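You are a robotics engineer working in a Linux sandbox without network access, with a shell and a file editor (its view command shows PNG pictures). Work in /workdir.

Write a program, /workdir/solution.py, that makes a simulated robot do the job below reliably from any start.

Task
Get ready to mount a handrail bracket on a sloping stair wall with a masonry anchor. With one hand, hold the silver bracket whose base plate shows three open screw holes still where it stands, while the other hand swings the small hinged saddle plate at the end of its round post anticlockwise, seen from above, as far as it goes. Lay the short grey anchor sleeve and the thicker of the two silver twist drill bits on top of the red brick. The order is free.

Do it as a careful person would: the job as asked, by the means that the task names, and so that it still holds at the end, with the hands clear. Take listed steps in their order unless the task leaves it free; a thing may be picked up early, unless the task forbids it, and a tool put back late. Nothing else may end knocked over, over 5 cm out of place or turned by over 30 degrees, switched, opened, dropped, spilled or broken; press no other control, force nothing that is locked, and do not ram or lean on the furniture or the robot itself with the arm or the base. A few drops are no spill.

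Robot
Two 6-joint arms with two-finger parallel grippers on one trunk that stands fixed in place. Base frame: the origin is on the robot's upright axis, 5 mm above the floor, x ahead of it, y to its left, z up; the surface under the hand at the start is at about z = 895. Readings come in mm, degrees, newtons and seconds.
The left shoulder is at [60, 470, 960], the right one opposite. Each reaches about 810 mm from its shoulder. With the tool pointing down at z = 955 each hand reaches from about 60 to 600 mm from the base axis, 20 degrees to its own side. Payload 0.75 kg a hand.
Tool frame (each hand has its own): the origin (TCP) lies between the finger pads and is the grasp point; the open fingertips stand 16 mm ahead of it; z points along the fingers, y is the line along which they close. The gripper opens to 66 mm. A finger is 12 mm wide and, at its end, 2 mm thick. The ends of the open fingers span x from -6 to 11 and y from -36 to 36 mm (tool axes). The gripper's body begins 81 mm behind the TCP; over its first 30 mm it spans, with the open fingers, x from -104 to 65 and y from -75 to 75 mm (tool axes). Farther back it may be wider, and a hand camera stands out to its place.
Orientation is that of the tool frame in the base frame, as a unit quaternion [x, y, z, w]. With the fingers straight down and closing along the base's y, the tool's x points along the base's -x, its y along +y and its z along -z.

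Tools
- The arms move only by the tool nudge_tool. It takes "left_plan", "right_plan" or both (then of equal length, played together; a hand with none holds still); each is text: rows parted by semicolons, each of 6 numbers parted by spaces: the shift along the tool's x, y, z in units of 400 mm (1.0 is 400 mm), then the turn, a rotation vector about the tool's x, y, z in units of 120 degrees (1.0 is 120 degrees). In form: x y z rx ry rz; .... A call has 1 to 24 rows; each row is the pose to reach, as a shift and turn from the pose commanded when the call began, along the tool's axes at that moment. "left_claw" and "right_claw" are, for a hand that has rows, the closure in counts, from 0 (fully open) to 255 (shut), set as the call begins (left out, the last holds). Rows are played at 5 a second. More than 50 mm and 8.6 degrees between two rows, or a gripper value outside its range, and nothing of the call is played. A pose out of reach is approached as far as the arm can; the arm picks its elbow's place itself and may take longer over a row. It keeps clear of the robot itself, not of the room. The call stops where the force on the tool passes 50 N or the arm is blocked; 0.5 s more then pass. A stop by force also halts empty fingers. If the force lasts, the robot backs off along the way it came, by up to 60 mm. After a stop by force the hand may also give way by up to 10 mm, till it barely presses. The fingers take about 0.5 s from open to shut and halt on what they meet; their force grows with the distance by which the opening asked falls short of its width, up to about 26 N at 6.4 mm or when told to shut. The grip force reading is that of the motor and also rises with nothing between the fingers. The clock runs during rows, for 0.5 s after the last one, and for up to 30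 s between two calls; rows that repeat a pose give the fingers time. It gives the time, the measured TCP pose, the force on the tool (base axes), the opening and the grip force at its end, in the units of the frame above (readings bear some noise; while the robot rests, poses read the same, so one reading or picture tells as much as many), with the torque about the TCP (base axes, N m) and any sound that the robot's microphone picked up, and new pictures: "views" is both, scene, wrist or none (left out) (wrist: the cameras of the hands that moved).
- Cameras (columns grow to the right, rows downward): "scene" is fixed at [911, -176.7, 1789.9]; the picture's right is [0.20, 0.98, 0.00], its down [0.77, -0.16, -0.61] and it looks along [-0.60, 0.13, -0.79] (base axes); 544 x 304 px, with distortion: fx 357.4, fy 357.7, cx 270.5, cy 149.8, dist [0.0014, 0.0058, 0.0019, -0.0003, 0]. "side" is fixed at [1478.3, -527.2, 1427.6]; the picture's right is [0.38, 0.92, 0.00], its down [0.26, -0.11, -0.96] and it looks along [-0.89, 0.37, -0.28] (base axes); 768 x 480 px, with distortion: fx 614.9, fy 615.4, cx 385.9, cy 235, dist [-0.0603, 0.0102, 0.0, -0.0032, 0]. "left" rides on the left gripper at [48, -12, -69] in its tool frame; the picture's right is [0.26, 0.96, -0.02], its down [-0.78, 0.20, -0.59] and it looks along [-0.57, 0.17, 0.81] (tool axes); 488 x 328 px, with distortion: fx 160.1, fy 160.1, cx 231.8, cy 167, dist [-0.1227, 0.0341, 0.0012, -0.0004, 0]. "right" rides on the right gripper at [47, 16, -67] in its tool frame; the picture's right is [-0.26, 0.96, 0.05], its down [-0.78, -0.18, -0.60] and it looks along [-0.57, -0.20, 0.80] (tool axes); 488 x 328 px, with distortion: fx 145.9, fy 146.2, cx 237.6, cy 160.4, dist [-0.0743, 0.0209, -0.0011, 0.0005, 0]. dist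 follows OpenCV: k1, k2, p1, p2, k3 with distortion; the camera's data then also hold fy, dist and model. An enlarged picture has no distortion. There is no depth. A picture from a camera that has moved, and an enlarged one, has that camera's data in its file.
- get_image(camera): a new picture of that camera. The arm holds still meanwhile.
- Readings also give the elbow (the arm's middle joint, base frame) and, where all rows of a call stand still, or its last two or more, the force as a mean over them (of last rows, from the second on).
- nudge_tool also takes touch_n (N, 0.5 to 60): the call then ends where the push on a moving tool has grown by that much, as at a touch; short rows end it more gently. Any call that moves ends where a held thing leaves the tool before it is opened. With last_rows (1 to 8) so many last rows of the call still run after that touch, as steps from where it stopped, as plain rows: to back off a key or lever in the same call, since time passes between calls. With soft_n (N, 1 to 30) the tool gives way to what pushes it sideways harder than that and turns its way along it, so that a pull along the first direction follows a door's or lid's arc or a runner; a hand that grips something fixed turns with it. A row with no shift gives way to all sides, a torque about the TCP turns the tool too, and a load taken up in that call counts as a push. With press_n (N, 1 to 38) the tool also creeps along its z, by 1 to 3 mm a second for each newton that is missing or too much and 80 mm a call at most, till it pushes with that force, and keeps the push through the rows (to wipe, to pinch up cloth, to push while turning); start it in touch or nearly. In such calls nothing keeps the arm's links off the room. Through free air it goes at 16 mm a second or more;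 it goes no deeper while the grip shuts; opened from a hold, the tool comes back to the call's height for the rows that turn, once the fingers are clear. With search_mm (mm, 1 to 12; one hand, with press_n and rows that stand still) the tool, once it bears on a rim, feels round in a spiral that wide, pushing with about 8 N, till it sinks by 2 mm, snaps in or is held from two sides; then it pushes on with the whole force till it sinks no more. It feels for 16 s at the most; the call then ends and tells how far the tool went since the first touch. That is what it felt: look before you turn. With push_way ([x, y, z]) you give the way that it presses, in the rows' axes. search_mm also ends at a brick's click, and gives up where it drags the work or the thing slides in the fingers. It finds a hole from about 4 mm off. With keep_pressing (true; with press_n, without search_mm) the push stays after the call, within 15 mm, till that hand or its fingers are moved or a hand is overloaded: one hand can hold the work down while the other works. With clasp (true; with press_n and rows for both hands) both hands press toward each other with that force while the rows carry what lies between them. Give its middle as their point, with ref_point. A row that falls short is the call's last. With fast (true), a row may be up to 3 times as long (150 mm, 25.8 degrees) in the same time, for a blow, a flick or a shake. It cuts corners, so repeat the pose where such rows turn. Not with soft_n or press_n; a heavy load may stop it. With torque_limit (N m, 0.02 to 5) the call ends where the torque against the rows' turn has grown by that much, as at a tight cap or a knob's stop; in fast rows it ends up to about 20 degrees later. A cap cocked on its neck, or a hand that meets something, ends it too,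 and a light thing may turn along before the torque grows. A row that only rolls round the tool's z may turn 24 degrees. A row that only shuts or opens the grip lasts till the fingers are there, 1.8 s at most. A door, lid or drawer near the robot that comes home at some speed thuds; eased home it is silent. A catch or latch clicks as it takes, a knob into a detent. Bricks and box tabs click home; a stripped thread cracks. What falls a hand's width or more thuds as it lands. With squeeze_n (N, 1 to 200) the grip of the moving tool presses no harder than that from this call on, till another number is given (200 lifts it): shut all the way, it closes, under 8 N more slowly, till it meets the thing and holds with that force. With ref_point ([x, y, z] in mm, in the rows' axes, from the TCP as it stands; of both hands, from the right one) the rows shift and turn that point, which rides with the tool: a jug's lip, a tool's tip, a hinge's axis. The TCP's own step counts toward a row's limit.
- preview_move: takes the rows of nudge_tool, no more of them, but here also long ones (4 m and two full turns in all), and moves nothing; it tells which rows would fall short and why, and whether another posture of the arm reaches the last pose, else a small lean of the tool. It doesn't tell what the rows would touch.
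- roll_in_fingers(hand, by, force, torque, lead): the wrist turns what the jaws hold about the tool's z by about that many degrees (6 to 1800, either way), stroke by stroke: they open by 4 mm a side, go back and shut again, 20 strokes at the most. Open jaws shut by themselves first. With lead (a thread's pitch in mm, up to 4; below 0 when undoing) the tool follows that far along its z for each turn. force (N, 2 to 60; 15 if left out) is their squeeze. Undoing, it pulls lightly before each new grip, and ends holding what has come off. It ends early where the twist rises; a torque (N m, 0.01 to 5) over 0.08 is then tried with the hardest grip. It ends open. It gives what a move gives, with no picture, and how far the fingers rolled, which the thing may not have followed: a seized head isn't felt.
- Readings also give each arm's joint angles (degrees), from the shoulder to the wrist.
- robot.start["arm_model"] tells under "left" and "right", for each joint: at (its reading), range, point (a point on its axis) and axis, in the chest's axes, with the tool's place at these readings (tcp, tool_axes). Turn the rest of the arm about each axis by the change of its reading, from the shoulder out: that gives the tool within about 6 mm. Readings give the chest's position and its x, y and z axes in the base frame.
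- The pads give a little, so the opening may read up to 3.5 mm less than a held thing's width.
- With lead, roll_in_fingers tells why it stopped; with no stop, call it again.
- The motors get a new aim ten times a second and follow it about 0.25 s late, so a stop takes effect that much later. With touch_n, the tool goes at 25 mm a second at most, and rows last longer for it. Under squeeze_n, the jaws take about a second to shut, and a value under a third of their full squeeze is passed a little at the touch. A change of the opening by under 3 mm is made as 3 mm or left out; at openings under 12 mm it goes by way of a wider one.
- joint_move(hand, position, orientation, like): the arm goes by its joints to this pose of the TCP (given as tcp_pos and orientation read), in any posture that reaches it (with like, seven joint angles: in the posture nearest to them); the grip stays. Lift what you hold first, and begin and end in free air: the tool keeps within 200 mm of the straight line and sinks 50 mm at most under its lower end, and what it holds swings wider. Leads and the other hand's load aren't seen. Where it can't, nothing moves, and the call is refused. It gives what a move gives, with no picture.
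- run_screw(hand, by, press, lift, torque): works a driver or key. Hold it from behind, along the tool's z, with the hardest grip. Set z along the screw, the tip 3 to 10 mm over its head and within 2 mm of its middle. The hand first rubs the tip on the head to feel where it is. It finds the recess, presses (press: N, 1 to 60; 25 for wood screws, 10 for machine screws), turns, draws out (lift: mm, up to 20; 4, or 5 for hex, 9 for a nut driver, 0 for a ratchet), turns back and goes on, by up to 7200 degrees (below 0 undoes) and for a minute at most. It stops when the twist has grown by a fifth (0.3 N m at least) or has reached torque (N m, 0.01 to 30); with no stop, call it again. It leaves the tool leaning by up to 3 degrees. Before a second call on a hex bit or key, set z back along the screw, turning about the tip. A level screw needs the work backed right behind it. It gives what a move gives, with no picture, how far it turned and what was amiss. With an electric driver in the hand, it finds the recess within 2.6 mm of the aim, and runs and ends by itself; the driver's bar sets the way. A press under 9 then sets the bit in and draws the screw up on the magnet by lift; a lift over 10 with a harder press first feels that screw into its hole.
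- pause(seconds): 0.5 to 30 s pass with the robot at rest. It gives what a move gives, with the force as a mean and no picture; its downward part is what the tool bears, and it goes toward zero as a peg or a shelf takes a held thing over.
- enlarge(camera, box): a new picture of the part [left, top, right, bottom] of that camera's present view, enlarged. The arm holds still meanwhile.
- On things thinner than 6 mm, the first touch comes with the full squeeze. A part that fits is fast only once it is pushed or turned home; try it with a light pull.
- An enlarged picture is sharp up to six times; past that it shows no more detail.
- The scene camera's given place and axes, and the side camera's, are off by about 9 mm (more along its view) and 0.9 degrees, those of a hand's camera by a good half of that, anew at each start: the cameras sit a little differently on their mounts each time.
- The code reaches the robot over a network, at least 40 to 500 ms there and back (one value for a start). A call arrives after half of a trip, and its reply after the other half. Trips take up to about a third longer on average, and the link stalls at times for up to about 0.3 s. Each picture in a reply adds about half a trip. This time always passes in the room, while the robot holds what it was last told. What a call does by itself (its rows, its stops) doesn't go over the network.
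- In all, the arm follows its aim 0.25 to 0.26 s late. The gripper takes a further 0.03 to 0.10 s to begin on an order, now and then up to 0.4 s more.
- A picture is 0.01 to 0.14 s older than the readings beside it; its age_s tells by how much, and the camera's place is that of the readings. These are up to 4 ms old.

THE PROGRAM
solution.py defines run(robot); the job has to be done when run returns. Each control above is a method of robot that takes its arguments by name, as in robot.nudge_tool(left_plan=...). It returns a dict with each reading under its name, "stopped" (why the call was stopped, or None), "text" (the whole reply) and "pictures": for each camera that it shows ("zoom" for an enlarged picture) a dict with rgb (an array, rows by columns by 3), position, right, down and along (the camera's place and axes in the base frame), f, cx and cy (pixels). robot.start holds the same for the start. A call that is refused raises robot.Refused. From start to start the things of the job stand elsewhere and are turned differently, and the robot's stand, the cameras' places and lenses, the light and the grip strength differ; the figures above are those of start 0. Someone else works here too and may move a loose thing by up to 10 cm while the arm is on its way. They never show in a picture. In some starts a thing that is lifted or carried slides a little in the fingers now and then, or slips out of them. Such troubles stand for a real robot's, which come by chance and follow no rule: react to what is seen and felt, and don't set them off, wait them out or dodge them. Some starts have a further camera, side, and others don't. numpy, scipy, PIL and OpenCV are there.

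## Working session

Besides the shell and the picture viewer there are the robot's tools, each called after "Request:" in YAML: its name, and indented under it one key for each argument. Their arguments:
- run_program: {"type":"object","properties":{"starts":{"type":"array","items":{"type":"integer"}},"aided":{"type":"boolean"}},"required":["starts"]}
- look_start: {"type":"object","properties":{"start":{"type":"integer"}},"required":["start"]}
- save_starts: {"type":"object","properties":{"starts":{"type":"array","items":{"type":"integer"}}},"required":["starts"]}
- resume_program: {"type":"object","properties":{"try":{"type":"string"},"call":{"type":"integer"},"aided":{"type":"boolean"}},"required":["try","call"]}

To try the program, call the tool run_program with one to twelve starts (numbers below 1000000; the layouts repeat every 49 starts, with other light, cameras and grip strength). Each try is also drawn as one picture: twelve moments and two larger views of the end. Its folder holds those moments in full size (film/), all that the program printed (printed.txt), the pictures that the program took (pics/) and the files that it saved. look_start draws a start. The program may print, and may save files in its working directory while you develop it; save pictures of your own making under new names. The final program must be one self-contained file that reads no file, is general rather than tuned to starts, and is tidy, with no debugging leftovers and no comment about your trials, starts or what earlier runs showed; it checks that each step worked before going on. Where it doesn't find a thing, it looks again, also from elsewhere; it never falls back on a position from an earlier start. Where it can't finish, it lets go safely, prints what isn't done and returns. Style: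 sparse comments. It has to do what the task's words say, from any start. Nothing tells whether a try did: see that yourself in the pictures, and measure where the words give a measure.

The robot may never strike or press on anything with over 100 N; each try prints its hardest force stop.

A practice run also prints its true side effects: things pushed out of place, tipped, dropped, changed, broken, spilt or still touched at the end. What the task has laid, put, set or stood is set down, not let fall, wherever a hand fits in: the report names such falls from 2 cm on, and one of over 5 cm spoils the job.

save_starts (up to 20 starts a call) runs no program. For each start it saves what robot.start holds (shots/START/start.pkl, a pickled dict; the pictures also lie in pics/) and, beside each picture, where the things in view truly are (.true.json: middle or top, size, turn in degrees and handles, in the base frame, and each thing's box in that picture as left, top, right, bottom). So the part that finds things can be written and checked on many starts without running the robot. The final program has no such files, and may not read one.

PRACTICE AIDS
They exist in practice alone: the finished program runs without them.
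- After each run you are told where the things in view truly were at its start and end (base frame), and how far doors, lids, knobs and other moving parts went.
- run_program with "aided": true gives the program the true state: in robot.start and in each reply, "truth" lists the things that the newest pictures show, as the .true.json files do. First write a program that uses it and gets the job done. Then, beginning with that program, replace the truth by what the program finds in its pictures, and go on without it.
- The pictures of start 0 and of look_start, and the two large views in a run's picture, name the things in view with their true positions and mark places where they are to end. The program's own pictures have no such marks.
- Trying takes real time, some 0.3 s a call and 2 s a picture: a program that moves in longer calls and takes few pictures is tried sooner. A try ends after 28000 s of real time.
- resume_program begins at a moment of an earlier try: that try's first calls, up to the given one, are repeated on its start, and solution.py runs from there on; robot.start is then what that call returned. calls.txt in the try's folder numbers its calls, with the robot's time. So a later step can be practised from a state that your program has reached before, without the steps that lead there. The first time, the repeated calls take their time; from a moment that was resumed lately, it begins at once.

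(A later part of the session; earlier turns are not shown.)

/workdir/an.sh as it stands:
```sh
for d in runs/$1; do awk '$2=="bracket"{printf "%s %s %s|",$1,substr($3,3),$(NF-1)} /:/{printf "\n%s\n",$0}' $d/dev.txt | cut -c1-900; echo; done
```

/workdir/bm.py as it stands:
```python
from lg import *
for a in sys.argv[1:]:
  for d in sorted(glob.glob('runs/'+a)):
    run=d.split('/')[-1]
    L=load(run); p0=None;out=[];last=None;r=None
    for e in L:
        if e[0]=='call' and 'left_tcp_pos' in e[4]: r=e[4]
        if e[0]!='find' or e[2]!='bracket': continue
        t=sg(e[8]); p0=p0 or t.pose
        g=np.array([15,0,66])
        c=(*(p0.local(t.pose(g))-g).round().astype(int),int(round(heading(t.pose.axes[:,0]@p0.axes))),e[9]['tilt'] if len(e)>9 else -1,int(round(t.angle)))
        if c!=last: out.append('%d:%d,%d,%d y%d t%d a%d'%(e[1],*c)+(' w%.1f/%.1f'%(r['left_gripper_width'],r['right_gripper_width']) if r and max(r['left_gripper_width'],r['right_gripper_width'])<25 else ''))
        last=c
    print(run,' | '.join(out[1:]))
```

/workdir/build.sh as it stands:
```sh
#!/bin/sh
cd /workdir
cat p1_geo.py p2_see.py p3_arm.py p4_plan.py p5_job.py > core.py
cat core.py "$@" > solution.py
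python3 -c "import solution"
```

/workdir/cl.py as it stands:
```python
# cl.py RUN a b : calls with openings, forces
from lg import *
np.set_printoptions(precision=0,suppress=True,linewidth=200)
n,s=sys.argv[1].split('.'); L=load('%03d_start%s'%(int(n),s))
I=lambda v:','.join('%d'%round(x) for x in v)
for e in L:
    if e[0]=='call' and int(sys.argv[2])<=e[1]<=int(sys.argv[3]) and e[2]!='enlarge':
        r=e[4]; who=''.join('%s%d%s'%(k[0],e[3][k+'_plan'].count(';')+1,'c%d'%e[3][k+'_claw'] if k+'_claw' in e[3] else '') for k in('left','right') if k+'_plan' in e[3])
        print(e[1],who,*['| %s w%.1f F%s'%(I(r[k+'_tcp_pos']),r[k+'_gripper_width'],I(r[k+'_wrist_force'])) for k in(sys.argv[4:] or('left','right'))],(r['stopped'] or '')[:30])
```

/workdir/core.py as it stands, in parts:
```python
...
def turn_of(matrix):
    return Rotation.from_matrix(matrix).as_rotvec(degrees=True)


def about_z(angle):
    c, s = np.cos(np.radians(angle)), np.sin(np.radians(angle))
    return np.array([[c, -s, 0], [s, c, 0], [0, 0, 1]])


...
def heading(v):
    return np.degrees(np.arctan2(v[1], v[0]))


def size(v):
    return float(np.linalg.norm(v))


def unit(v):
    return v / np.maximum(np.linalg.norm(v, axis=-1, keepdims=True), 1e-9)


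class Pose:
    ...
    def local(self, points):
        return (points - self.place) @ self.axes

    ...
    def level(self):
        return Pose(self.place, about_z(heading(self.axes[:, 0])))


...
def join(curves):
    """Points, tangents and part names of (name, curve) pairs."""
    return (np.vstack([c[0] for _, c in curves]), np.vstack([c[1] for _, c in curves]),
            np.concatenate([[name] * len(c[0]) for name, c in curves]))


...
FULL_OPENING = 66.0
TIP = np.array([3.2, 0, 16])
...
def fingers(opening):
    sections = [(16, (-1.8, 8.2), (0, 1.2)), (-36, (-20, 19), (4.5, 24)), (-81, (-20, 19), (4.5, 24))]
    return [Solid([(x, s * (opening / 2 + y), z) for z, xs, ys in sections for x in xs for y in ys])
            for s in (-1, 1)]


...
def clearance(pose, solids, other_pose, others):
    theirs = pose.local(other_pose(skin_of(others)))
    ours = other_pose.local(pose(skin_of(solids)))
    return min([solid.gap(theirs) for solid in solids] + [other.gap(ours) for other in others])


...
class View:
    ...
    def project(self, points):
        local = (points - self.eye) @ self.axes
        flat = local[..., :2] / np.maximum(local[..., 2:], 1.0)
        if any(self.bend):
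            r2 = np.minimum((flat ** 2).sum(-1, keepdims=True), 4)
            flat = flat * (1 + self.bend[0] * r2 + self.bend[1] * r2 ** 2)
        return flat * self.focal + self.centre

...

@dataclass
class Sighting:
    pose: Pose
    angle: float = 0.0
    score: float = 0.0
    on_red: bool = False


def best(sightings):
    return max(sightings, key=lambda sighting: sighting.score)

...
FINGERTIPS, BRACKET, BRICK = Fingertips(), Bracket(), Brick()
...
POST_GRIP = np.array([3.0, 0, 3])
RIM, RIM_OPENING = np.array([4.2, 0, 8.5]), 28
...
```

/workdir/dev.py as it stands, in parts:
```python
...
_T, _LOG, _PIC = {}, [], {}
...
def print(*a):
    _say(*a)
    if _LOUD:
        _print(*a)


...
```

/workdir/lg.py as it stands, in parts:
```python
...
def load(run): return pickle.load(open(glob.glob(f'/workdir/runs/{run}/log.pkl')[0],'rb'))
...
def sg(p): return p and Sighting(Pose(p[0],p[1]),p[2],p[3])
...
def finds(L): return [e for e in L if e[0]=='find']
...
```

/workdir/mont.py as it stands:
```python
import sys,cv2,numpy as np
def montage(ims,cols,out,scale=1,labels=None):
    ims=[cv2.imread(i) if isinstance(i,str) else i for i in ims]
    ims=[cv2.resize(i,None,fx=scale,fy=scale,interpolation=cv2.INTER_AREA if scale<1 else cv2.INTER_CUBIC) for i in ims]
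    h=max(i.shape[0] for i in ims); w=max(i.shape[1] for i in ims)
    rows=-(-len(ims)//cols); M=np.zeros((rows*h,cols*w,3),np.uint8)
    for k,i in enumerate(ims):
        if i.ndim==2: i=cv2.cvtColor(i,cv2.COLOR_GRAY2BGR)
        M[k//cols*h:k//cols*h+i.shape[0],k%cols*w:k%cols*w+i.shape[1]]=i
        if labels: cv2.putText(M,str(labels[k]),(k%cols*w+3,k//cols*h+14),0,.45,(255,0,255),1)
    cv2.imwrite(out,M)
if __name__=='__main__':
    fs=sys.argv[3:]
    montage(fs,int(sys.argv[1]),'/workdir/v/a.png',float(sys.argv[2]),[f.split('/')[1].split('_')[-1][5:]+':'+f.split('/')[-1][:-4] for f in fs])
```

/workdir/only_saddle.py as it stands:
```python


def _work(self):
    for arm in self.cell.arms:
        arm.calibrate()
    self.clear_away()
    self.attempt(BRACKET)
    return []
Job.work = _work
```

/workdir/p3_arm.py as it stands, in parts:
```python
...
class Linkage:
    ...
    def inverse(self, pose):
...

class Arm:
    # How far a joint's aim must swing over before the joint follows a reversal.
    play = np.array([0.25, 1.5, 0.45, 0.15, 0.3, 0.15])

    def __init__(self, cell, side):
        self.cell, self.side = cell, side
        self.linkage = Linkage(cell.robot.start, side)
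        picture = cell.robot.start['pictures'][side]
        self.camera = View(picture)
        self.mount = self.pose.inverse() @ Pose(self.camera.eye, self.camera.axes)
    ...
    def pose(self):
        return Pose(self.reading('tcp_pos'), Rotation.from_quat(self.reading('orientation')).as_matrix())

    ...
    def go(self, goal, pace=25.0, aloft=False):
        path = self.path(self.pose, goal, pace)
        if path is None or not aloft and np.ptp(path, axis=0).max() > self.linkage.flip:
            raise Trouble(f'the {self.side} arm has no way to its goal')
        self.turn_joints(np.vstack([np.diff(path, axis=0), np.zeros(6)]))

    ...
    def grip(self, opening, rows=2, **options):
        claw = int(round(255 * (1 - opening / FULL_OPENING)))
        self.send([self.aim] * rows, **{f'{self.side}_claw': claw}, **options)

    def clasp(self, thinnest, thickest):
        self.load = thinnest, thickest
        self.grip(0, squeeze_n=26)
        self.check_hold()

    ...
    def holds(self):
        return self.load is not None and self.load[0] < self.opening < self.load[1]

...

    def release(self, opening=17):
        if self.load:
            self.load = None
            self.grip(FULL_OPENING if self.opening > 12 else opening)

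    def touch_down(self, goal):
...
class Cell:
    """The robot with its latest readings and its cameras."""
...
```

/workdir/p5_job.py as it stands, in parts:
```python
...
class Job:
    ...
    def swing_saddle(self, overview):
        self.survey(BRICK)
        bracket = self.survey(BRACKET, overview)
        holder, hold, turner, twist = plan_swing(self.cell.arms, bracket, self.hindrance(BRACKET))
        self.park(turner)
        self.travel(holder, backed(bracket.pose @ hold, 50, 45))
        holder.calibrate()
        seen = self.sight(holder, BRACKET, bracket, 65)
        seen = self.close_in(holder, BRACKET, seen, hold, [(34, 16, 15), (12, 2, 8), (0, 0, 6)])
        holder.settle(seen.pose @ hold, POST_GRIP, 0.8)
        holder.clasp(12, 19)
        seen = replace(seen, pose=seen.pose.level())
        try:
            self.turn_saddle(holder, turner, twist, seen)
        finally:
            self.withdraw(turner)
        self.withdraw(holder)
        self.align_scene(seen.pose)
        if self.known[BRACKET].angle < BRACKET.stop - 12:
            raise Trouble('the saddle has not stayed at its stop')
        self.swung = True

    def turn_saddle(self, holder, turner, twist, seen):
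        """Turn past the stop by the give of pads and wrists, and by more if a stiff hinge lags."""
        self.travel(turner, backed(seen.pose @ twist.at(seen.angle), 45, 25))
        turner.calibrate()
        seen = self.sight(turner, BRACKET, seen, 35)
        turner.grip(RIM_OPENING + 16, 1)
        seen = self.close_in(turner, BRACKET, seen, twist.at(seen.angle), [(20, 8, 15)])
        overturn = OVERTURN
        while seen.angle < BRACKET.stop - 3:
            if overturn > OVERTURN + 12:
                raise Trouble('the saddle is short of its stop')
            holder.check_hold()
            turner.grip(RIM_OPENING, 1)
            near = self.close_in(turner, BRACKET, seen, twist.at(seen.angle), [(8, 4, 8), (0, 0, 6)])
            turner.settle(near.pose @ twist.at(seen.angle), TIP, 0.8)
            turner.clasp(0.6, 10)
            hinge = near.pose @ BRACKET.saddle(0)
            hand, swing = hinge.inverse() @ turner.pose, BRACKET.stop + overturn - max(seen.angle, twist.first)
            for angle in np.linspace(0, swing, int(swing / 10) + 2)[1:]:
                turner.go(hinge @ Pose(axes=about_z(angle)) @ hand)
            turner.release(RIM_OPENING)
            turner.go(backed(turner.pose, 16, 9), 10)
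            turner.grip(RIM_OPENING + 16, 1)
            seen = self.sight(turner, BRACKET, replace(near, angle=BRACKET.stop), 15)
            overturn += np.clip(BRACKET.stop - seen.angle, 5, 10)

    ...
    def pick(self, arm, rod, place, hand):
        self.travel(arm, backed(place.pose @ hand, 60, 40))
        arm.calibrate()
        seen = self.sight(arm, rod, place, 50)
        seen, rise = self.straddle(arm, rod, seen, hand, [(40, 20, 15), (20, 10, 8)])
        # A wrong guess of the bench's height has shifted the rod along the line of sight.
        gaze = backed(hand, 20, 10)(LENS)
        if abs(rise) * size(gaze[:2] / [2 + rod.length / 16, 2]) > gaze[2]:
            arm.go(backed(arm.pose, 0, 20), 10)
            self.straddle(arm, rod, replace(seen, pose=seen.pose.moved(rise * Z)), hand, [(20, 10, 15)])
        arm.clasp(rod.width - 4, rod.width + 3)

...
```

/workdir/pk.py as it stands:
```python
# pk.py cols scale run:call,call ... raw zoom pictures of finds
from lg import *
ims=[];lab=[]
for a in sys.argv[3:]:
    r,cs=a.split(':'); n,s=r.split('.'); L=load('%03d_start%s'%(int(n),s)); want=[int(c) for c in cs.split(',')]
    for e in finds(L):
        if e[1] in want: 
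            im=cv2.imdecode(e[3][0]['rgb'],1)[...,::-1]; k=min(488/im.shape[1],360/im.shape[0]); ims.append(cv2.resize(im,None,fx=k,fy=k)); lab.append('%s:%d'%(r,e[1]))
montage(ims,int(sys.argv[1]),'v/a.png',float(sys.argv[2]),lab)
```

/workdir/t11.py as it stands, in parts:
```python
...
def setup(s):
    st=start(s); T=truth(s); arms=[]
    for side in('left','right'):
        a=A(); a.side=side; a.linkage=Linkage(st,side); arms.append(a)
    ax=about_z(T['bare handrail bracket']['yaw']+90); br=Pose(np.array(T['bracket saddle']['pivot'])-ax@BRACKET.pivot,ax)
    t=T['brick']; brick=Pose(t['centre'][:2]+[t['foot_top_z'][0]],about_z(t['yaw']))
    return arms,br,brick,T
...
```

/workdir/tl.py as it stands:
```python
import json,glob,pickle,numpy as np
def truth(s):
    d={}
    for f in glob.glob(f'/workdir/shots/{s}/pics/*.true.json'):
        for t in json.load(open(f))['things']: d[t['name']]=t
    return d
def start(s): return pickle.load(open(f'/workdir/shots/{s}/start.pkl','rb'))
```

```bash
cd /workdir && python3 bm.py '016*'; sh an.sh '016*'; ls runs/016_start36 runs/016_start36/film; cat t11.py; python3 t11.py 2>&1 | tail -45
```

```text
016_start16 27:-1,-5,0 y-2 t0 a0 | 50:-4,-7,-4 y4 t6 a34 | 69:-4,-7,-4 y4 t6 a40 | 78:-14,-6,0 y4 t0 a40
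016_start29 57:1,-2,0 y3 t2 a40 | 67:0,-2,0 y3 t0 a40
016_start36 20:-6,3,0 y-1 t0 a0 | 37:137,-155,-951 y-159 t98 a0 | 71:820,-283,0 y-159 t98 a0 | 77:137,-155,-951 y-159 t98 a0 | 111:820,-283,0 y-159 t98 a0
016_start7 23:0,-1,0 y0 t0 a0 | 27:-1,-1,0 y0 t0 a0 | 31:0,-1,0 y0 t0 a0 | 37:-1,-1,0 y0 t0 a0 | 66:0,-1,0 y-1 t0 a0 | 95:-3,-4,7 y-2 t20 a38 | 107:-2,0,0 y-6 t0 a38 | 129:-2,1,0 y-6 t0 a38
9 .71 a0/-0|12 .70 a-1/-0|15 .75 a-1/-0|18 .78 a-1/-0|21 .79 a-0/-0|27 .72 a-2/0|30 .69 a3/0|34 .62 a1/0|38 .56 a3/0|50 .67 a32/34|54 .66 a33/34|60 .71 a36/34|69 .63 a38/40|78 .71 a40/40|
thick drill bit: the left hand has no proper hold, at 0 mm

thick drill bit: the left hand has no proper hold, at 0 mm

9 .66 a2/-0|13 .78 a0/-0|15 .80 a2/-0|18 .80 a1/-0|23 .80 a1/-0|29 .67 a1/-0|32 .62 a3/-0|36 .62 a4/-0|42 .70 a1/-0|57 .63 a42/40|67 .67 a40/40|

9 .71 a4/-0|12 .70 a-2/-0|14 .73 a-1/-0|16 .74 a12/-0|20 .67 a32/0|
bracket: the right hand has no proper hold, at 10 mm
37 .37 a33/0|41 .65 a0/0|42 .30 a34/0|45 .28 a41/0|48 .38 a-12/0|51 .27 a15/0|54 .32 a0/0|57 .36 a10/0|59 .45 a-2/0|63 .28 a-41/0|66 .30 a0/0|69 .34 a-4/0|71 .54 a-2/-0|
bracket: the bracket is nowhere in sight
77 .38 a31/0|81 .65 a0/0|82 .33 a8/0|85 .30 a42/0|88 .38 a26/0|91 .28 a18/0|94 .31 a-24/0|97 .37 a-0/0|99 .41 a-14/0|103 .28 a-40/0|106 .29 a-20/0|109 .33 a-35/0|111 .54 a-2/-0|
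bracket: the bracket is nowhere in sight

Not done: the saddle is not at its stop

9 .59 a-0/-0|12 .71 a-1/-0|14 .74 a-1/-0|17 .74 a0/-0|19 .80 a0/-0|23 .57 a5/-0|27 .66 a3/-0|31 .57 a1/-0|37 .45 a3/-0|
bracket: the right hand does not see the bracket where it was
50 .61 a-3/0|53 .66 a-0/0|56 .66 a-2/0|60 .71 a-1/0|62 .73 a0/0|66 .62 a0/0|70 .60 a1/0|75 .58 a0/0|81 .62 a-1/0|95 .34 a36/38|
bracket: the right hand does not see the bracket where it was
107 .59 a36/38|111 .72 a38/38|113 .68 a39/38|116 .79 a38/38|120 .78 a38/38|126 .55 a32/38|129 .53 a40/38|137 .65 a41/38|

runs/016_start36:
calls.txt
dev.txt
film
film.png
log.pkl
pics
printed.txt
solution.py

runs/016_start36/film:
00_0s.png
01_27s.png
02_43s.png
03_73s.png
04_114s.png
05_169s.png
06_234s.png
07_287s.png
08_349s.png
09_417s.png
10_493s.png
11_568s.png
from core import *
import core
from tl import *
import sys,time
class A: pass
def setup(s):
    st=start(s); T=truth(s); arms=[]
    for side in('left','right'):
        a=A(); a.side=side; a.linkage=Linkage(st,side); arms.append(a)
    ax=about_z(T['bare handrail bracket']['yaw']+90); br=Pose(np.array(T['bracket saddle']['pivot'])-ax@BRACKET.pivot,ax)
    t=T['brick']; brick=Pose(t['centre'][:2]+[t['foot_top_z'][0]],about_z(t['yaw']))
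    return arms,br,brick,T
core.chosen=lambda o,f,e:cheapest(o,f)
if __name__=='__main__':
  R=[]
  for s in range(39):
    arms,br,brick,T=setup(s); t0=time.time()
    hind=lambda p,o:12*crowding(clearance(p,hand_solids(o),brick,BRICK.solids),-10,26)
    c,ch=plan_swing(arms,Sighting(br),hind)
    R.append((heading(br.axes[:,0])%360,'%d c%.1f %s'%(s,c,ch and ch[0].side[0]+'%.0f/%.0f'%tuple(np.degrees(np.arcsin([ch[1].axes[2,1],ch[1].axes[0,2]])))+' +%d'%ch[3].first+' f%d t%.0f l%.0f'%(np.sign(ch[3].pinch.axes[1,0]),np.degrees(np.arcsin(abs(ch[3].pinch.axes[2,1]))),np.degrees(np.arcsin(ch[3].pinch.axes[1,2]))*np.sign(ch[3].pinch.axes[1,0]))+(' %.0fs'%(time.time()-t0))*(time.time()-t0>1))))
  print(' | '.join('%.0f:%s'%r for r in sorted(R)))
202:23 c1.8 l-18/36 +0 f1 t40 l-5 | 206:16 c2.6 l-48/24 +0 f-1 t40 l35 1s | 209:19 c1.5 l-24/36 +0 f1 t40 l5 | 210:9 c2.0 l-30/36 +12 f1 t40 l5 | 222:32 c2.1 l-36/48 +0 f1 t30 l15 | 227:18 c1.9 l-24/48 +0 f1 t30 l15 1s | 228:21 c1.0 l0/48 +0 f1 t30 l35 | 230:30 c1.4 l0/48 +0 f-1 t40 l-5 | 231:5 c1.2 l0/48 +0 f-1 t30 l-15 | 236:27 c1.7 l-6/48 +0 f-1 t30 l-15 | 238:7 c1.1 l0/48 +0 f1 t30 l35 | 243:20 c1.2 l0/48 +12 f1 t30 l35 | 243:37 c1.5 l-30/36 +0 f1 t40 l15 | 250:2 c1.2 l6/48 +0 f1 t30 l25 | 260:31 c1.5 l0/48 +0 f-1 t30 l-25 | 260:6 c1.8 l-12/48 +0 f-1 t40 l-5 | 262:0 c1.2 l0/48 +0 f-1 t30 l-15 | 265:13 c1.5 l0/48 +0 f-1 t30 l-25 | 267:12 c1.5 l0/48 +0 f-1 t30 l-25 | 267:25 c1.2 l0/48 +0 f-1 t30 l-15 | 273:26 c1.5 l0/48 +0 f-1 t30 l-25 | 273:8 c1.2 l0/48 +0 f-1 t30 l-15 | 274:10 c1.2 l0/48 +0 f-1 t30 l-15 | 275:17 c1.9 l0/48 +0 f-1 t30 l-35 | 276:14 c1.5 l0/48 +0 f-1 t30 l-25 | 276:22 c1.5 l0/48 +0 f-1 t30 l-25 | 281:15 c1.5 l6/48 +0 f-1 t30 l-25 | 282:28 c1.5 l6/48 +0 f-1 t30 l-25 | 285:4 c1.6 l6/48 +0 f-1 t30 l-25 | 295:29 c2.1 l12/36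 +12 f-1 t30 l-35 | 301:3 c2.7 l12/36 +24 f1 t30 l55 | 306:1 c2.1 l36/36 +12 f1 t40 l45 | 311:36 c10.4 r-66/0 +24 f-1 t30 l55 | 318:34 c6.9 r-66/12 +24 f-1 t20 l45 | 322:33 c6.2 r-60/24 +24 f-1 t30 l45 | 324:38 cinf None | 326:35 c5.0 r-60/24 +24 f-1 t30 l45 | 333:11 c5.8 r-60/12 +24 f-1 t30 l35 | 333:24 c5.6 r-54/24 +24 f-1 t30 l45
```

View /workdir/runs/016_start36/film.png

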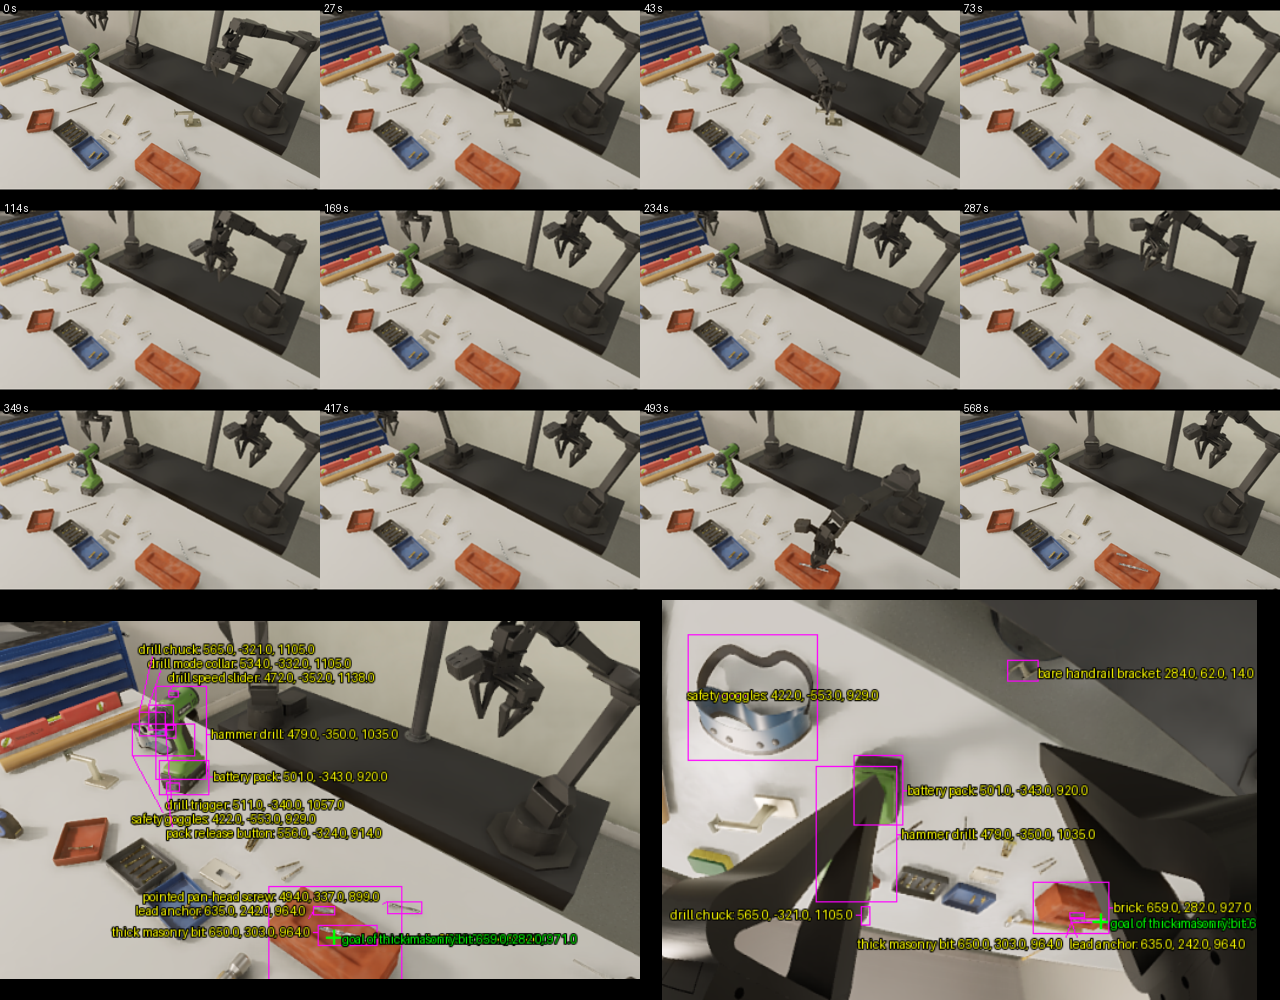

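```bash
cd /workdir && python3 pk.py 2 1 16.36:12,14,16,20; head -12 runs/016_start36/dev.txt; python3 cl.py 16.36 10 30 right; python3 - <<'E'
from t11 import *
for s in (36,34,33,35,11,24,1,3,38):
    arms,br,brick,T=setup(s); print(s, br.place.round(), round(heading(br.axes[:,0])%360), brick.place.round(), round(heading(brick.axes[:,0])))
E
```

```text
  5 brick   s0.88 d[-16  -8   0] y-2 a0/0 0.4s
  9 bracket s0.71 d[-20  -5   0] y-2 a4/-0 18.6s
 12 bracket s0.70 d[ 5 24  3] y-0 a-2/-0 0.9s
 14 bracket s0.73 d[ 2 23  1] y-0 a-1/-0 0.2s
 16 bracket s0.74 d[ 0 27 -1] y1 a12/-0 0.2s
 20 bracket s0.67 d[-1 22 -1] y3 a32/0 0.2s
bracket: the right hand has no proper hold, at 10 mm
 33 brick   s0.88 d[-16  -8   0] y-2 a0/0 0.5s
 37 bracket s0.37 d[ 371 -156  951] y-156 a33/0 7.8s
 41 bracket s0.65 d[ 244 -551  951] y134 a0/0 8.9s
 42 bracket s0.30 d[262 364 951] y-91 a34/0 5.8s
 45 bracket s0.28 d[-105 -100  953] y-63 a41/0 13.5s
10 r22 | 339,151,1099 w65.9 F-7,-25,-4 
11 r6 | 339,151,1032 w65.9 F0,4,6 
13 r7 | 376,185,990 w65.9 F-9,-22,1 
15 r4 | 389,198,969 w65.9 F-8,-27,2 
17 r3 | 398,210,961 w65.9 F-8,-24,4 
18 r1 | 397,211,961 w65.9 F1,5,4 
19 r1 | 397,211,961 w65.9 F-1,2,5 
21 r1 | 395,214,956 w65.9 F2,6,4 
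22 r1 | 396,214,961 w65.9 F-6,-23,3 
23 r1 | 394,215,957 w65.9 F-2,-6,2 
24 r1 | 396,214,957 w65.9 F-6,-21,2 
25 r1 | 396,214,960 w65.9 F-6,-24,2 
26 r2c255 | 397,214,962 w9.6 F-5,-14,3 
27 r2c189 | 397,214,962 w16.6 F-6,-25,3 
28 r5 | 375,193,968 w16.6 F9,28,-7 
29 r9 | 372,194,1105 w17.0 F0,4,-9 
30 r24 | 243,-332,1224 w16.6 F7,7,11 
36 [382. 203. 895.] 311 [657. 283. 895.] 92
34 [375. 145. 893.] 318 [610. 235. 893.] -86
33 [367. 124. 899.] 322 [653. 241. 899.] 72
35 [368. 146. 896.] 326 [608. 233. 896.] 105
11 [379. 182. 900.] 333 [674. 281. 900.] 102
24 [368.  56. 893.] 333 [615. 165. 893.] -84
1 [362.  45. 892.] 306 [612. 119. 892.] 87
3 [414.  79. 906.] 301 [631. 176. 906.] 102
38 [ 405. -519.  904.] 324 [ 606. -375.  904.] 102
```

View /workdir/v/a.png

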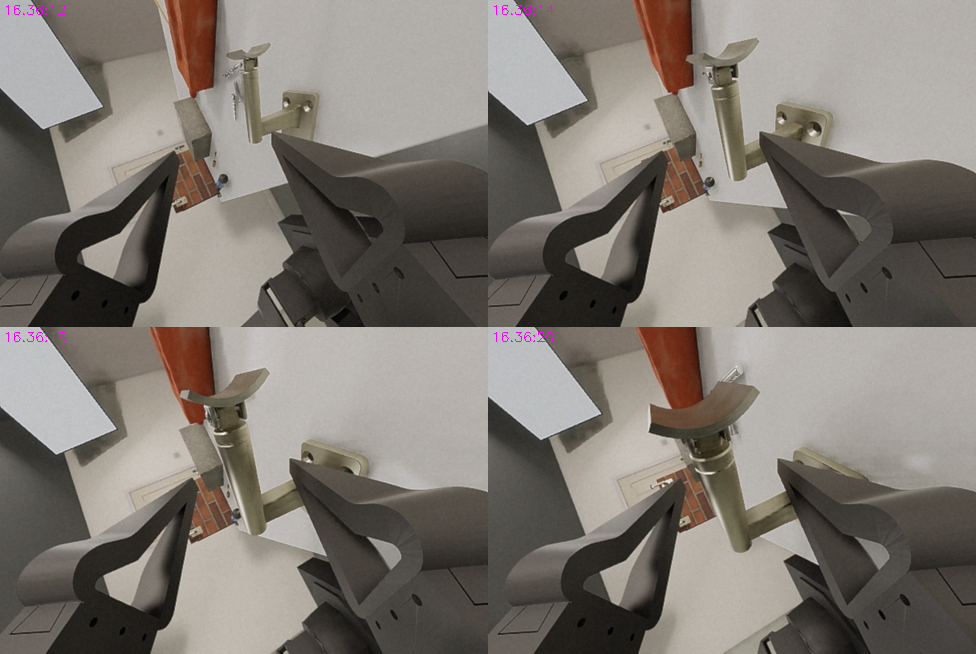

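```bash
cd /workdir && cat lg.py; cat > rel.py <<'E'
# rel.py 16.36 a b : hand relative to seen bracket at each find
from lg import *
np.set_printoptions(precision=0,suppress=True,linewidth=200)
n,s=sys.argv[1].split('.'); L=load('%03d_start%s'%(int(n),s)); r=None
for e in L:
    if e[0]=='call':
        if 'left_tcp_pos' in e[4]: r=e[4]
        if e[2]=='enlarge': cam=e[3]['camera']
    if e[0]=='find' and e[2]=='bracket' and cam!='scene' and int(sys.argv[2])<=e[1]<=int(sys.argv[3]):
        p=Pose(r[cam+'_tcp_pos'],Rotation.from_quat(r[cam+'_orientation']).as_matrix()); b=sg(e[7]); h=b.pose.inverse()@p; w=r[cam+'_gripper_width']
        print(e[1],cam[0],'s%.2f'%b.score,'grip',h(POST_GRIP),'tip',h(TIP),'z',(h.axes[:,2]*100),'x',h.axes[:,0]*100,'w%.0f'%w,'gaps',np.array([clearance(h,fingers(round(w)),Pose(),[q]) for q in BRACKET.solids]),'tilt',turn_of(b.pose.level().axes.T@b.pose.axes))
E
python3 rel.py 16.36 10 22; python3 rel.py 16.16 10 70; python3 rel.py 16.7 10 100
```

```text
import pickle,sys,glob
from core import *
from mont import montage
SH={s.name:s for s in(BRACKET,BRICK,SLEEVE,BIT)}
_S={}
def solid(c):
    k=c.tobytes()
    if k not in _S: _S[k]=Solid(c)
    return _S[k]
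def load(run): return pickle.load(open(glob.glob(f'/workdir/runs/{run}/log.pkl')[0],'rb'))
def view_of(k):
    p,shift,bl=k
    return View(dict(p,rgb=cv2.imdecode(p['rgb'],1)),shift,[(Pose(a,b),[solid(c) for c in cs],m) for a,b,cs,m in bl],p.get('cast',1))
def sg(p): return p and Sighting(Pose(p[0],p[1]),p[2],p[3])
def draw(view,shape,s,im=None,col=(0,255,0)):
    if im is None: im=np.ascontiguousarray(view.rgb[...,::-1]).astype(np.uint8)
    pts=s.pose(shape.shown_outline(view,s)[0]) if shape.bulky else shape.probes(view,s.pose,np.linspace(-1,1,12),[-1,1]).reshape(-1,3)
    for u in view.project(pts): cv2.circle(im,tuple(int(round(v)) for v in u),1,col,-1)
    return im
def finds(L): return [e for e in L if e[0]=='find']
if __name__=='__main__':
    L=load(sys.argv[1]); want=[int(a) for a in sys.argv[4:]]; ims=[];lab=[]
    for e in finds(L):
        if e[1] in want or not want:
            ims.append(draw(view_of(e[3]),SH[e[2]],sg(e[7]))); lab.append('%d %.2f'%(e[1],e[7][3]))
    montage(ims,int(sys.argv[2]),'v/a.png',float(sys.argv[3]),lab)
12 r s0.70 grip [ 25. -81. 135.] tip [ 26. -69. 130.] z [  5.  91. -42.] x [100.  -4.   4.] w66 gaps [79. 77. 90. 66.] tilt [ 1.  2. -0.]
14 r s0.73 grip [ 25. -29.  94.] tip [ 26. -17.  89.] z [ -0.  91. -41.] x [100.   0.   1.] w66 gaps [17. 22. 51. 24.] tilt [ 1.  2. -0.]
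16 r s0.74 grip [ 29. -15.  75.] tip [29. -3. 70.] z [  2.  92. -38.] x [100.  -2.  -0.] w66 gaps [22. 18. 31. 19.] tilt [-0.  2.  0.]
20 r s0.67 grip [29. -2. 66.] tip [28. 10. 62.] z [ -4.  95. -32.] x [100.   3.  -4.] w66 gaps [25. 12. 19. 16.] tilt [-2.  1.  0.]
12 l s0.70 grip [ -1. -27. 126.] tip [  3. -18. 118.] z [ 34.  69. -63.] x [ 94. -31.  17.] w66 gaps [35. 32. 70. 45.] tilt [-2. -6. -0.]
15 l s0.75 grip [ 17. -25. 103.] tip [ 23. -16.  95.] z [ 42.  65. -63.] x [ 91. -31.  29.] w66 gaps [21. 29. 49. 27.] tilt [-1. -6. -0.]
18 l s0.78 grip [25. -8. 74.] tip [30.  0. 66.] z [ 40.  68. -62.] x [ 91. -30.  27.] w66 gaps [25. 19. 27. 19.] tilt [-0. -7. -0.]
21 l s0.79 grip [26.  0. 66.] tip [31.  9. 58.] z [ 41.  68. -62.] x [ 91. -30.  27.] w66 gaps [25. 14. 22. 19.] tilt [-0. -7. -0.]
27 r s0.72 grip [ 83.  44. 152.] tip [ 77.  36. 144.] z [-47. -61. -63.] x [ 41. -79.  46.] w66 gaps [ 58.  95. 114.  39.] tilt [ 1.  1. -0.]
30 r s0.69 grip [ 85.  22. 106.] tip [78. 14. 98.] z [-52. -58. -62.] x [ 36. -81.  46.] w44 gaps [34. 52. 75. 12.] tilt [ 2.  2. -0.]
34 r s0.62 grip [77. 12. 95.] tip [71.  4. 86.] z [-48. -59. -65.] x [ 44. -80.  41.] w28 gaps [16. 49. 68.  1.] tilt [-1.  2.  0.]
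38 r s0.56 grip [73. 10. 87.] tip [67.  2. 79.] z [-48. -59. -65.] x [ 41. -80.  43.] w28 gaps [ 9. 41. 61. -2.] tilt [-1.  3.  0.]
50 r s0.67 grip [ 63.  13. 104.] tip [63.  2. 96.] z [  2. -79. -61.] x [ 80. -36.  48.] w44 gaps [16. 47. 73. -2.] tilt [ 1.  5. -0.]
54 r s0.66 grip [69. 20. 94.] tip [67. 10. 86.] z [-16. -78. -61.] x [ 74. -50.  45.] w28 gaps [14. 43. 67. -2.] tilt [ 2.  5. -0.]
60 r s0.71 grip [67. 13. 84.] tip [66.  3. 76.] z [-12. -75. -65.] x [ 76. -49.  43.] w28 gaps [ 7. 40. 58. -6.] tilt [ 0.  5. -0.]
69 r s0.63 grip [ 56.  25. 101.] tip [60. 15. 93.] z [ 23. -76. -60.] x [89. -8. 44.] w44 gaps [19. 45. 69.  9.] tilt [ 2.  5. -0.]
12 l s0.71 grip [  6.  22. 121.] tip [ 15.  22. 112.] z [ 73.  -7. -68.] x [69.  8. 72.] w66 gaps [31. 48. 89. 38.] tilt [-1. -2. -0.]
14 l s0.74 grip [  2.   2. 105.] tip [11.  1. 97.] z [ 74.  -8. -67.] x [67.  8. 74.] w66 gaps [25. 29. 72. 40.] tilt [-0. -2. -0.]
17 l s0.74 grip [19.  0. 78.] tip [29. -1. 69.] z [ 74.  -7. -67.] x [67.  8. 74.] w66 gaps [23. 26. 54. 20.] tilt [-0. -2. -0.]
19 l s0.80 grip [27.  0. 66.] tip [37. -1. 57.] z [ 74.  -7. -67.] x [67.  8. 74.] w66 gaps [25. 26. 44. 16.] tilt [-0. -2. -0.]
23 r s0.57 grip [103. -11. 156.] tip [ 99.  -5. 145.] z [-37.  42. -83.] x [14. 91. 40.] w66 gaps [ 73.  96. 123.  50.] tilt [-1.  6.  0.]
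27 r s0.66 grip [ 72.  -6. 105.] tip [67. -1. 95.] z [-45.  37. -81.] x [17. 93. 33.] w44 gaps [22. 44. 76.  6.] tilt [ 2.  7. -0.]
31 r s0.57 grip [ 80.  -6. 103.] tip [73. -1. 93.] z [-48.  40. -78.] x [18. 92. 36.] w28 gaps [23. 54. 77.  6.] tilt [ 2.  5. -0.]
37 r s0.45 grip [66. -5. 80.] tip [60.  0. 70.] z [-44.  41. -80.] x [15. 91. 38.] w28 gaps [ 2. 38. 54. -6.] tilt [ 2.  8. -0.]
53 l s0.66 grip [  7.  11. 129.] tip [ 16.  13. 120.] z [ 72.  16. -68.] x [ 70. -15.  70.] w66 gaps [33. 49. 87. 35.] tilt [-1. -2. -0.]
56 l s0.66 grip [  2.  -5. 102.] tip [12. -3. 94.] z [ 75.  13. -65.] x [ 66. -16.  73.] w66 gaps [25. 28. 67. 39.] tilt [-0. -2. -0.]
60 l s0.71 grip [20. -2. 76.] tip [29. -0. 67.] z [ 73.  14. -66.] x [ 68. -15.  72.] w66 gaps [25. 25. 49. 19.] tilt [-0. -2. -0.]
62 l s0.73 grip [27.  0. 66.] tip [37.  2. 58.] z [ 74.  14. -65.] x [ 67. -16.  73.] w66 gaps [25. 25. 41. 15.] tilt [-0. -2. -0.]
66 r s0.62 grip [110.  12. 144.] tip [102.  13. 133.] z [-61.   6. -79.] x [  -8. -100.   -2.] w66 gaps [ 72.  93. 107.  49.] tilt [ 3.  2. -0.]
70 r s0.60 grip [ 84.   4. 107.] tip [75.  5. 97.] z [-64.   8. -76.] x [  -5. -100.   -7.] w44 gaps [30. 51. 75. 10.] tilt [ 3.  2. -0.]
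75 r s0.58 grip [ 78.  -4. 104.] tip [70. -3. 94.] z [-62.  10. -78.] x [ -5. -99. -10.] w28 gaps [25. 52. 77.  3.] tilt [ 2.  4. -0.]
81 r s0.62 grip [71. -0. 85.] tip [63.  1. 75.] z [-65.   8. -76.] x [  -4. -100.   -7.] w28 gaps [ 8. 45. 58. -5.] tilt [ 1.  4. -0.]
95 r s0.34 grip [ 75.  -9. 106.] tip [ 69. -15.  96.] z [-44. -45. -78.] x [ 82. -56. -15.] w44 gaps [17. 51. 74.  1.] tilt [-3.  1.  0.]
```

```bash
cd /workdir && python3 pk.py 3 0.85 16.7:31,37,81,95 16.16:38,50; python3 cl.py 16.7 76 96; python3 cl.py 16.16 21 26 left;  python3 cl.py 16.16 38 77
```

```text
76 r3 | 359,78,975 w14.9 F-7,6,2 | 322,48,997 w28.1 F0,4,7 
77 r1 | 359,78,975 w14.9 F-7,6,3 | 322,47,993 w28.1 F0,3,7 
78 r1 | 359,78,975 w14.9 F-7,6,3 | 321,46,990 w28.1 F0,2,4 
79 r1 | 359,78,975 w14.9 F-7,5,2 | 321,45,991 w28.1 F-5,-17,-4 
80 r1 | 359,78,975 w14.9 F-7,6,2 | 321,48,993 w28.1 F-3,-10,1 
82 r1 | 359,78,975 w14.9 F-7,6,2 | 319,46,992 w28.1 F-5,-16,-4 
83 r1 | 359,78,975 w14.9 F-6,6,2 | 318,46,992 w28.1 F-5,-15,-4 
84 r1 | 359,78,975 w14.9 F-8,6,2 | 319,45,993 w28.1 F-7,-14,-4 
85 r2c255 | 360,80,975 w13.2 F2,2,3 | 320,45,994 w1.9 F-7,-16,0 
86 r6 | 361,81,974 w12.2 F1,2,4 | 326,43,993 w1.9 F6,13,1 
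87 r6 | 360,80,974 w12.0 F-1,2,4 | 329,40,994 w1.9 F0,-6,-7 
88 r6 | 360,81,973 w12.0 F-1,7,4 | 333,41,992 w1.9 F-2,-16,0 
89 r5 | 360,82,973 w11.8 F-1,7,3 | 332,42,994 w2.4 F-7,-24,-6 
90 r4 | 360,83,972 w11.5 F-3,8,3 | 333,45,995 w2.6 F-8,-26,-5 
91 r4 | 360,83,972 w11.5 F-2,8,4 | 335,46,994 w3.1 F-8,-26,-6 
92 r2c147 | 360,81,972 w11.5 F-2,5,2 | 326,52,1000 w28.8 F-10,-21,-4 
93 r4 | 359,79,973 w11.5 F-2,2,3 | 320,49,1017 w28.1 F5,7,-5 
94 r1c85 | 359,79,973 w11.5 F-2,3,2 | 320,48,1017 w44.2 F4,4,-6 
96 r6 | 359,79,973 w11.5 F-2,3,2 | 315,47,1125 w44.2 F-13,-19,-12 
22 l1 | 398,-90,971 w66.0 F-3,2,3 
23 l1 | 398,-89,970 w66.0 F0,-1,3 
24 l2c255 | 398,-88,969 w12.6 F-8,7,1 
25 r20 | 398,-87,969 w12.6 F-9,8,1 
26 r5 | 398,-87,969 w12.6 F-8,8,1 
39 r1 | 398,-87,969 w12.6 F-9,9,1 | 336,-122,971 w28.1 F3,0,6 
40 r1 | 398,-87,969 w12.6 F-9,8,1 | 336,-121,970 w28.1 F3,1,7 
41 r2c255 | 402,-85,967 w12.8 F-6,9,0 | 336,-121,972 w3.1 F-1,-5,6 
42 r4 | 401,-85,967 w12.8 F-6,8,0 | 337,-124,970 w2.2 F-12,-8,2 
43 r4 | 404,-83,967 w12.6 F-5,10,2 | 342,-124,970 w2.2 F-14,-12,2 
44 r4 | 405,-83,967 w12.6 F-5,10,4 | 346,-125,969 w2.4 F-15,-14,0 
45 r3 | 405,-82,967 w12.8 F-5,12,3 | 350,-125,969 w2.4 F-14,-15,-1 
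46 r3 | 405,-82,967 w12.8 F-6,12,3 | 353,-125,969 w2.5 F-15,-20,-4 
47 r2c147 | 401,-85,967 w12.6 F-5,10,2 | 345,-114,972 w28.6 F-13,-9,-3 
48 r4 | 400,-85,968 w12.6 F-6,8,3 | 352,-125,989 w28.5 F-2,1,-9 
49 r1c85 | 400,-85,968 w12.6 F-6,8,2 | 352,-125,989 w44.5 F-1,0,-9 
51 r1c147 | 400,-85,968 w12.6 F-5,8,1 | 352,-126,990 w28.5 F1,0,-7 
52 r4 | 400,-85,968 w12.6 F-6,7,2 | 353,-133,982 w28.5 F16,9,-1 
53 r1 | 400,-85,968 w12.6 F-6,7,1 | 350,-134,979 w28.5 F16,8,-1 
55 r2 | 400,-85,968 w12.6 F-7,8,2 | 347,-128,972 w28.5 F-12,-9,1 
56 r1 | 400,-85,968 w12.6 F-6,8,0 | 347,-127,970 w28.5 F-13,-8,0 
57 r1 | 400,-85,968 w12.6 F-5,8,1 | 350,-127,971 w28.5 F-15,-7,-2 
58 r1 | 400,-85,968 w12.6 F-7,7,2 | 350,-127,971 w28.5 F3,2,4 
59 r1 | 400,-85,968 w12.6 F-6,8,2 | 349,-127,971 w28.5 F0,1,3 
61 r1 | 400,-85,968 w12.4 F-6,7,1 | 349,-127,972 w28.5 F3,4,5 
62 r2c255 | 401,-85,968 w12.4 F-6,8,2 | 349,-129,971 w3.1 F2,1,3 
63 r3 | 400,-85,968 w12.4 F-5,7,2 | 351,-129,971 w2.9 F-16,-9,-1 
64 r3 | 402,-85,968 w12.4 F-5,8,2 | 354,-128,971 w3.8 F-16,-10,0 
65 r3 | 404,-84,967 w12.4 F-5,9,3 | 357,-126,972 w4.0 F-17,-15,-2 
66 r2c147 | 400,-85,967 w12.4 F-5,8,1 | 355,-123,973 w28.1 F-15,-10,-1 
67 r4 | 400,-85,967 w12.4 F-6,7,2 | 364,-131,988 w28.1 F-4,-1,-8 
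68 r1c85 | 400,-85,967 w12.4 F-5,7,2 | 364,-131,988 w43.9 F-4,-1,-8 
70 r5 | 400,-85,967 w12.4 F-6,8,2 | 382,-149,1018 w43.9 F-14,-6,-7 
71 r5 | 400,-86,967 w12.4 F-6,8,2 | 382,-149,1114 w43.9 F-18,-9,-10 
72 r12 | 400,-86,967 w12.4 F-6,8,2 | 251,-330,1218 w43.9 F12,7,12 
73 r2c0 | 400,-86,967 w12.4 F-5,6,1 | 251,-330,1218 w66.0 F-4,-1,-8 
74 l2c0 | 400,-86,967 w66.0 F-5,6,1 | 251,-330,1218 w66.0 F-4,-1,-8 
75 l5 | 403,-63,990 w66.0 F17,-19,-2 | 251,-330,1218 w66.0 F-4,-2,-7 
76 l7 | 402,-60,1120 w66.0 F-20,20,-12 | 251,-330,1218 w66.0 F-4,-2,-7 
77 l19 | 250,329,1214 w66.0 F7,-6,7 | 251,-330,1218 w66.0 F-4,-1,-8 
```

View /workdir/v/a.png

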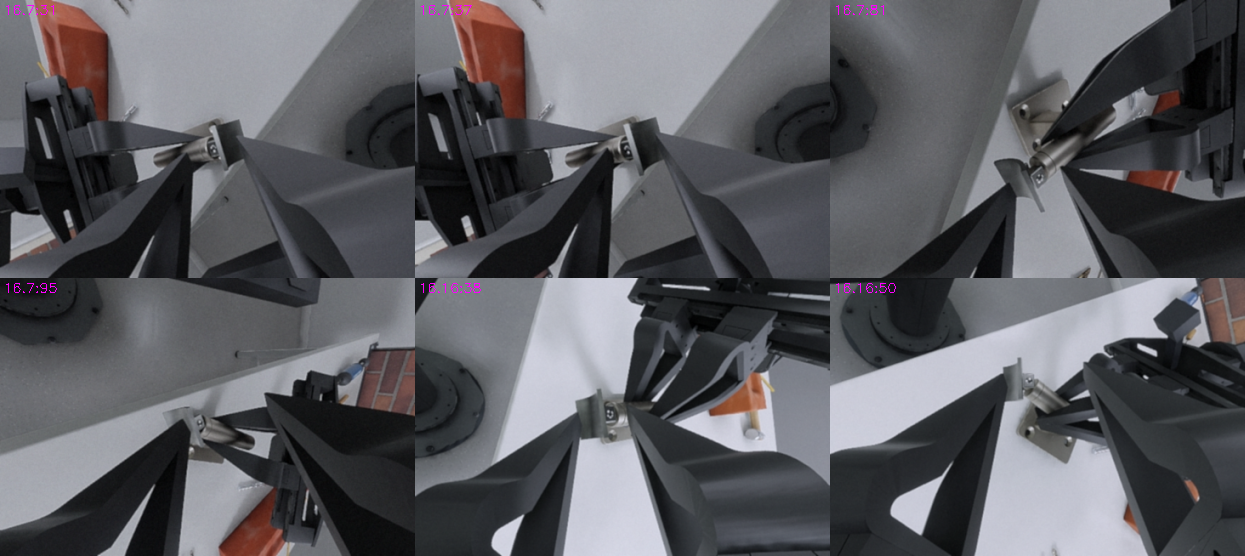

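```bash
cd /workdir && python3 - <<'E'
from tl import *
T=truth(7)
for k in ('bare handrail bracket','bracket saddle','lead anchor','thick masonry bit','brick'): print(T[k])
print([k for k in T if 'goal' in k])
from lg import *
L=load('016_start7')
for e in finds(L):
    if e[1] in (81,95,107): print(e[9])
E
cat runs/016_start7/printed.txt | tail -20
```

```text
{'name': 'bare handrail bracket', 'centre': [368.0, 96.0, 945.0], 'size': [48.0, 110.0, 74.0], 'yaw': 148.0, 'tilt': 0, 'foot_top_z': [908.0, 982.0], 'box': [72, 26, 187, 94]}
{'name': 'bracket saddle', 'centre': [333.0, 40.0, 974.0], 'handles': [[332.0, 38.0, 974.0]], 'moves': 'turns', 'axis': [0.0, 0.0, 1.0], 'pivot': [336.0, 44.0, 974.0], 'now': -0.0, 'shut_open': [-40.0, 40.0], 'box': [58, 18, 87, 44]}
{'name': 'lead anchor', 'centre': [517.0, 235.0, 913.0], 'size': [10.0, 10.0, 38.0], 'yaw': -113.0, 'tilt': 89, 'foot_top_z': [907.0, 918.0], 'box': [220, 135, 231, 149]}
{'name': 'thick masonry bit', 'centre': [547.0, 210.0, 912.0], 'size': [8.0, 8.0, 102.0], 'yaw': -29.0, 'tilt': 90, 'foot_top_z': [908.0, 916.0], 'box': [199, 141, 232, 162]}
{'name': 'brick', 'centre': [669.0, 219.0, 941.0], 'size': [215.0, 102.0, 65.0], 'yaw': 94.0, 'tilt': 0, 'foot_top_z': [908.0, 973.0], 'box': [174, 167, 254, 213]}
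[]
{'name': 'bare handrail bracket', 'centre': [368.0, 97.0, 945.0], 'size': [48.0, 110.0, 74.0], 'yaw': 147.0, 'tilt': 0, 'foot_top_z': [908.0, 982.0]}
{'name': 'bare handrail bracket', 'centre': [376.0, 93.0, 952.0], 'size': [48.0, 110.0, 74.0], 'yaw': 146.0, 'tilt': 20, 'foot_top_z': [908.0, 996.0]}
{'name': 'bare handrail bracket', 'centre': [370.0, 96.0, 945.0], 'size': [48.0, 110.0, 74.0], 'yaw': 142.0, 'tilt': 0, 'foot_top_z': [908.0, 982.0]}
bracket: the right hand does not see the bracket where it was
bracket: the right hand does not see the bracket where it was
```

```bash
cd /workdir && python3 - <<'E'
import re
p=open('p3_arm.py').read()
p=p.replace('''    def release(self, opening=17):
        if self.load:
            self.load = None
            self.grip(FULL_OPENING if self.opening > 12 else opening)
''','''    def release(self):
        if self.load:
            load, self.load = self.load, None
            self.grip(load.loose)
''')
p=p.replace('''    def clasp(self, thinnest, thickest):
        self.load = thinnest, thickest
''','''    def clasp(self, load):
        self.load = load
''')
p=p.replace("self.load[0] < self.opening < self.load[1]","self.load.thinnest < self.opening < self.load.thickest")
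p=p.replace('''class Arm:
''','''@dataclass
class Load:
    """The openings between which a thing is held, and the one that lets it go."""
    thinnest: float
    thickest: float
    loose: float


class Arm:
''')
open('p3_arm.py','w').write(p)
p=open('p5_job.py').read()
p=p.replace("holder.clasp(12, 19)","holder.clasp(Load(7, 19, FULL_OPENING))").replace("turner.clasp(0.6, 10)","turner.clasp(Load(0.6, 10, RIM_OPENING))").replace("turner.release(RIM_OPENING)","turner.release()").replace("arm.clasp(rod.width - 4, rod.width + 3)","arm.clasp(Load(rod.width - 4, rod.width + 3, 17))")
open('p5_job.py','w').write(p)
E
cat > trace.py <<'E'


_play = Cell.play


def _traced(self, aims, **options):
    _play(self, aims, **options)
    s = _T.get('bracket saddle')
    if s and any(size(a.pose.place - s['pivot']) < 62 for a in aims) and (options or min(a.opening for a in self.arms) < 7 or len(next(iter(aims.values()))) > 1):
        u = self.scene.project(np.array(s['pivot'], float)).astype(int)
        r = _SPY._r.enlarge(camera='scene', box=[int(v) for v in (u[0] - 30, max(u[1] - 20, 0), u[0] + 40, u[1] + 40)])
        _T.update({t['name']: t for t in r.get('truth') or []})
        _LOG.append(('trace', _SPY.n, _T['bare handrail bracket'], _T['bracket saddle'], [a.opening for a in self.arms]))


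Cell.play = _traced
E
cat > tr.py <<'E'
# tr.py '017*' : true bracket motion per call: plate shift x,y | yaw, roll, pitch | angle
from lg import *
for d in sorted(glob.glob('runs/'+sys.argv[1])):
    run=d.split('/')[-1]; p0=None; out=[]; last=None
    for e in load(run):
        if e[0]!='trace': continue
        b,s=e[2:4]; z=unit(np.array(s['axis'])); x=about_z(b['yaw']+90)[:,0]; x=unit(x-z*(x@z)); A=np.column_stack([x,np.cross(z,x),z])
        p0=p0 or Pose(b['centre'],A); r=turn_of(p0.axes.T@A); c=np.r_[p0.local(np.array(b['centre']))[:2],r[2],r[0],r[1],s['now']]
        w=tuple(o<20 for o in e[4])
        if last is None or np.abs(c-last[0]).max()>1.6 or w!=last[1]:
            out.append('%d%s %d,%d y%d r%d p%d a%d'%(e[1],':' if not any(w) else '=' if all(w) else '-',*np.round(c))); last=c,w
    print(run[4:],'|'.join(out[1:]))
E
./build.sh dev.py only_saddle.py trace.py
```

```text
(no output)
```

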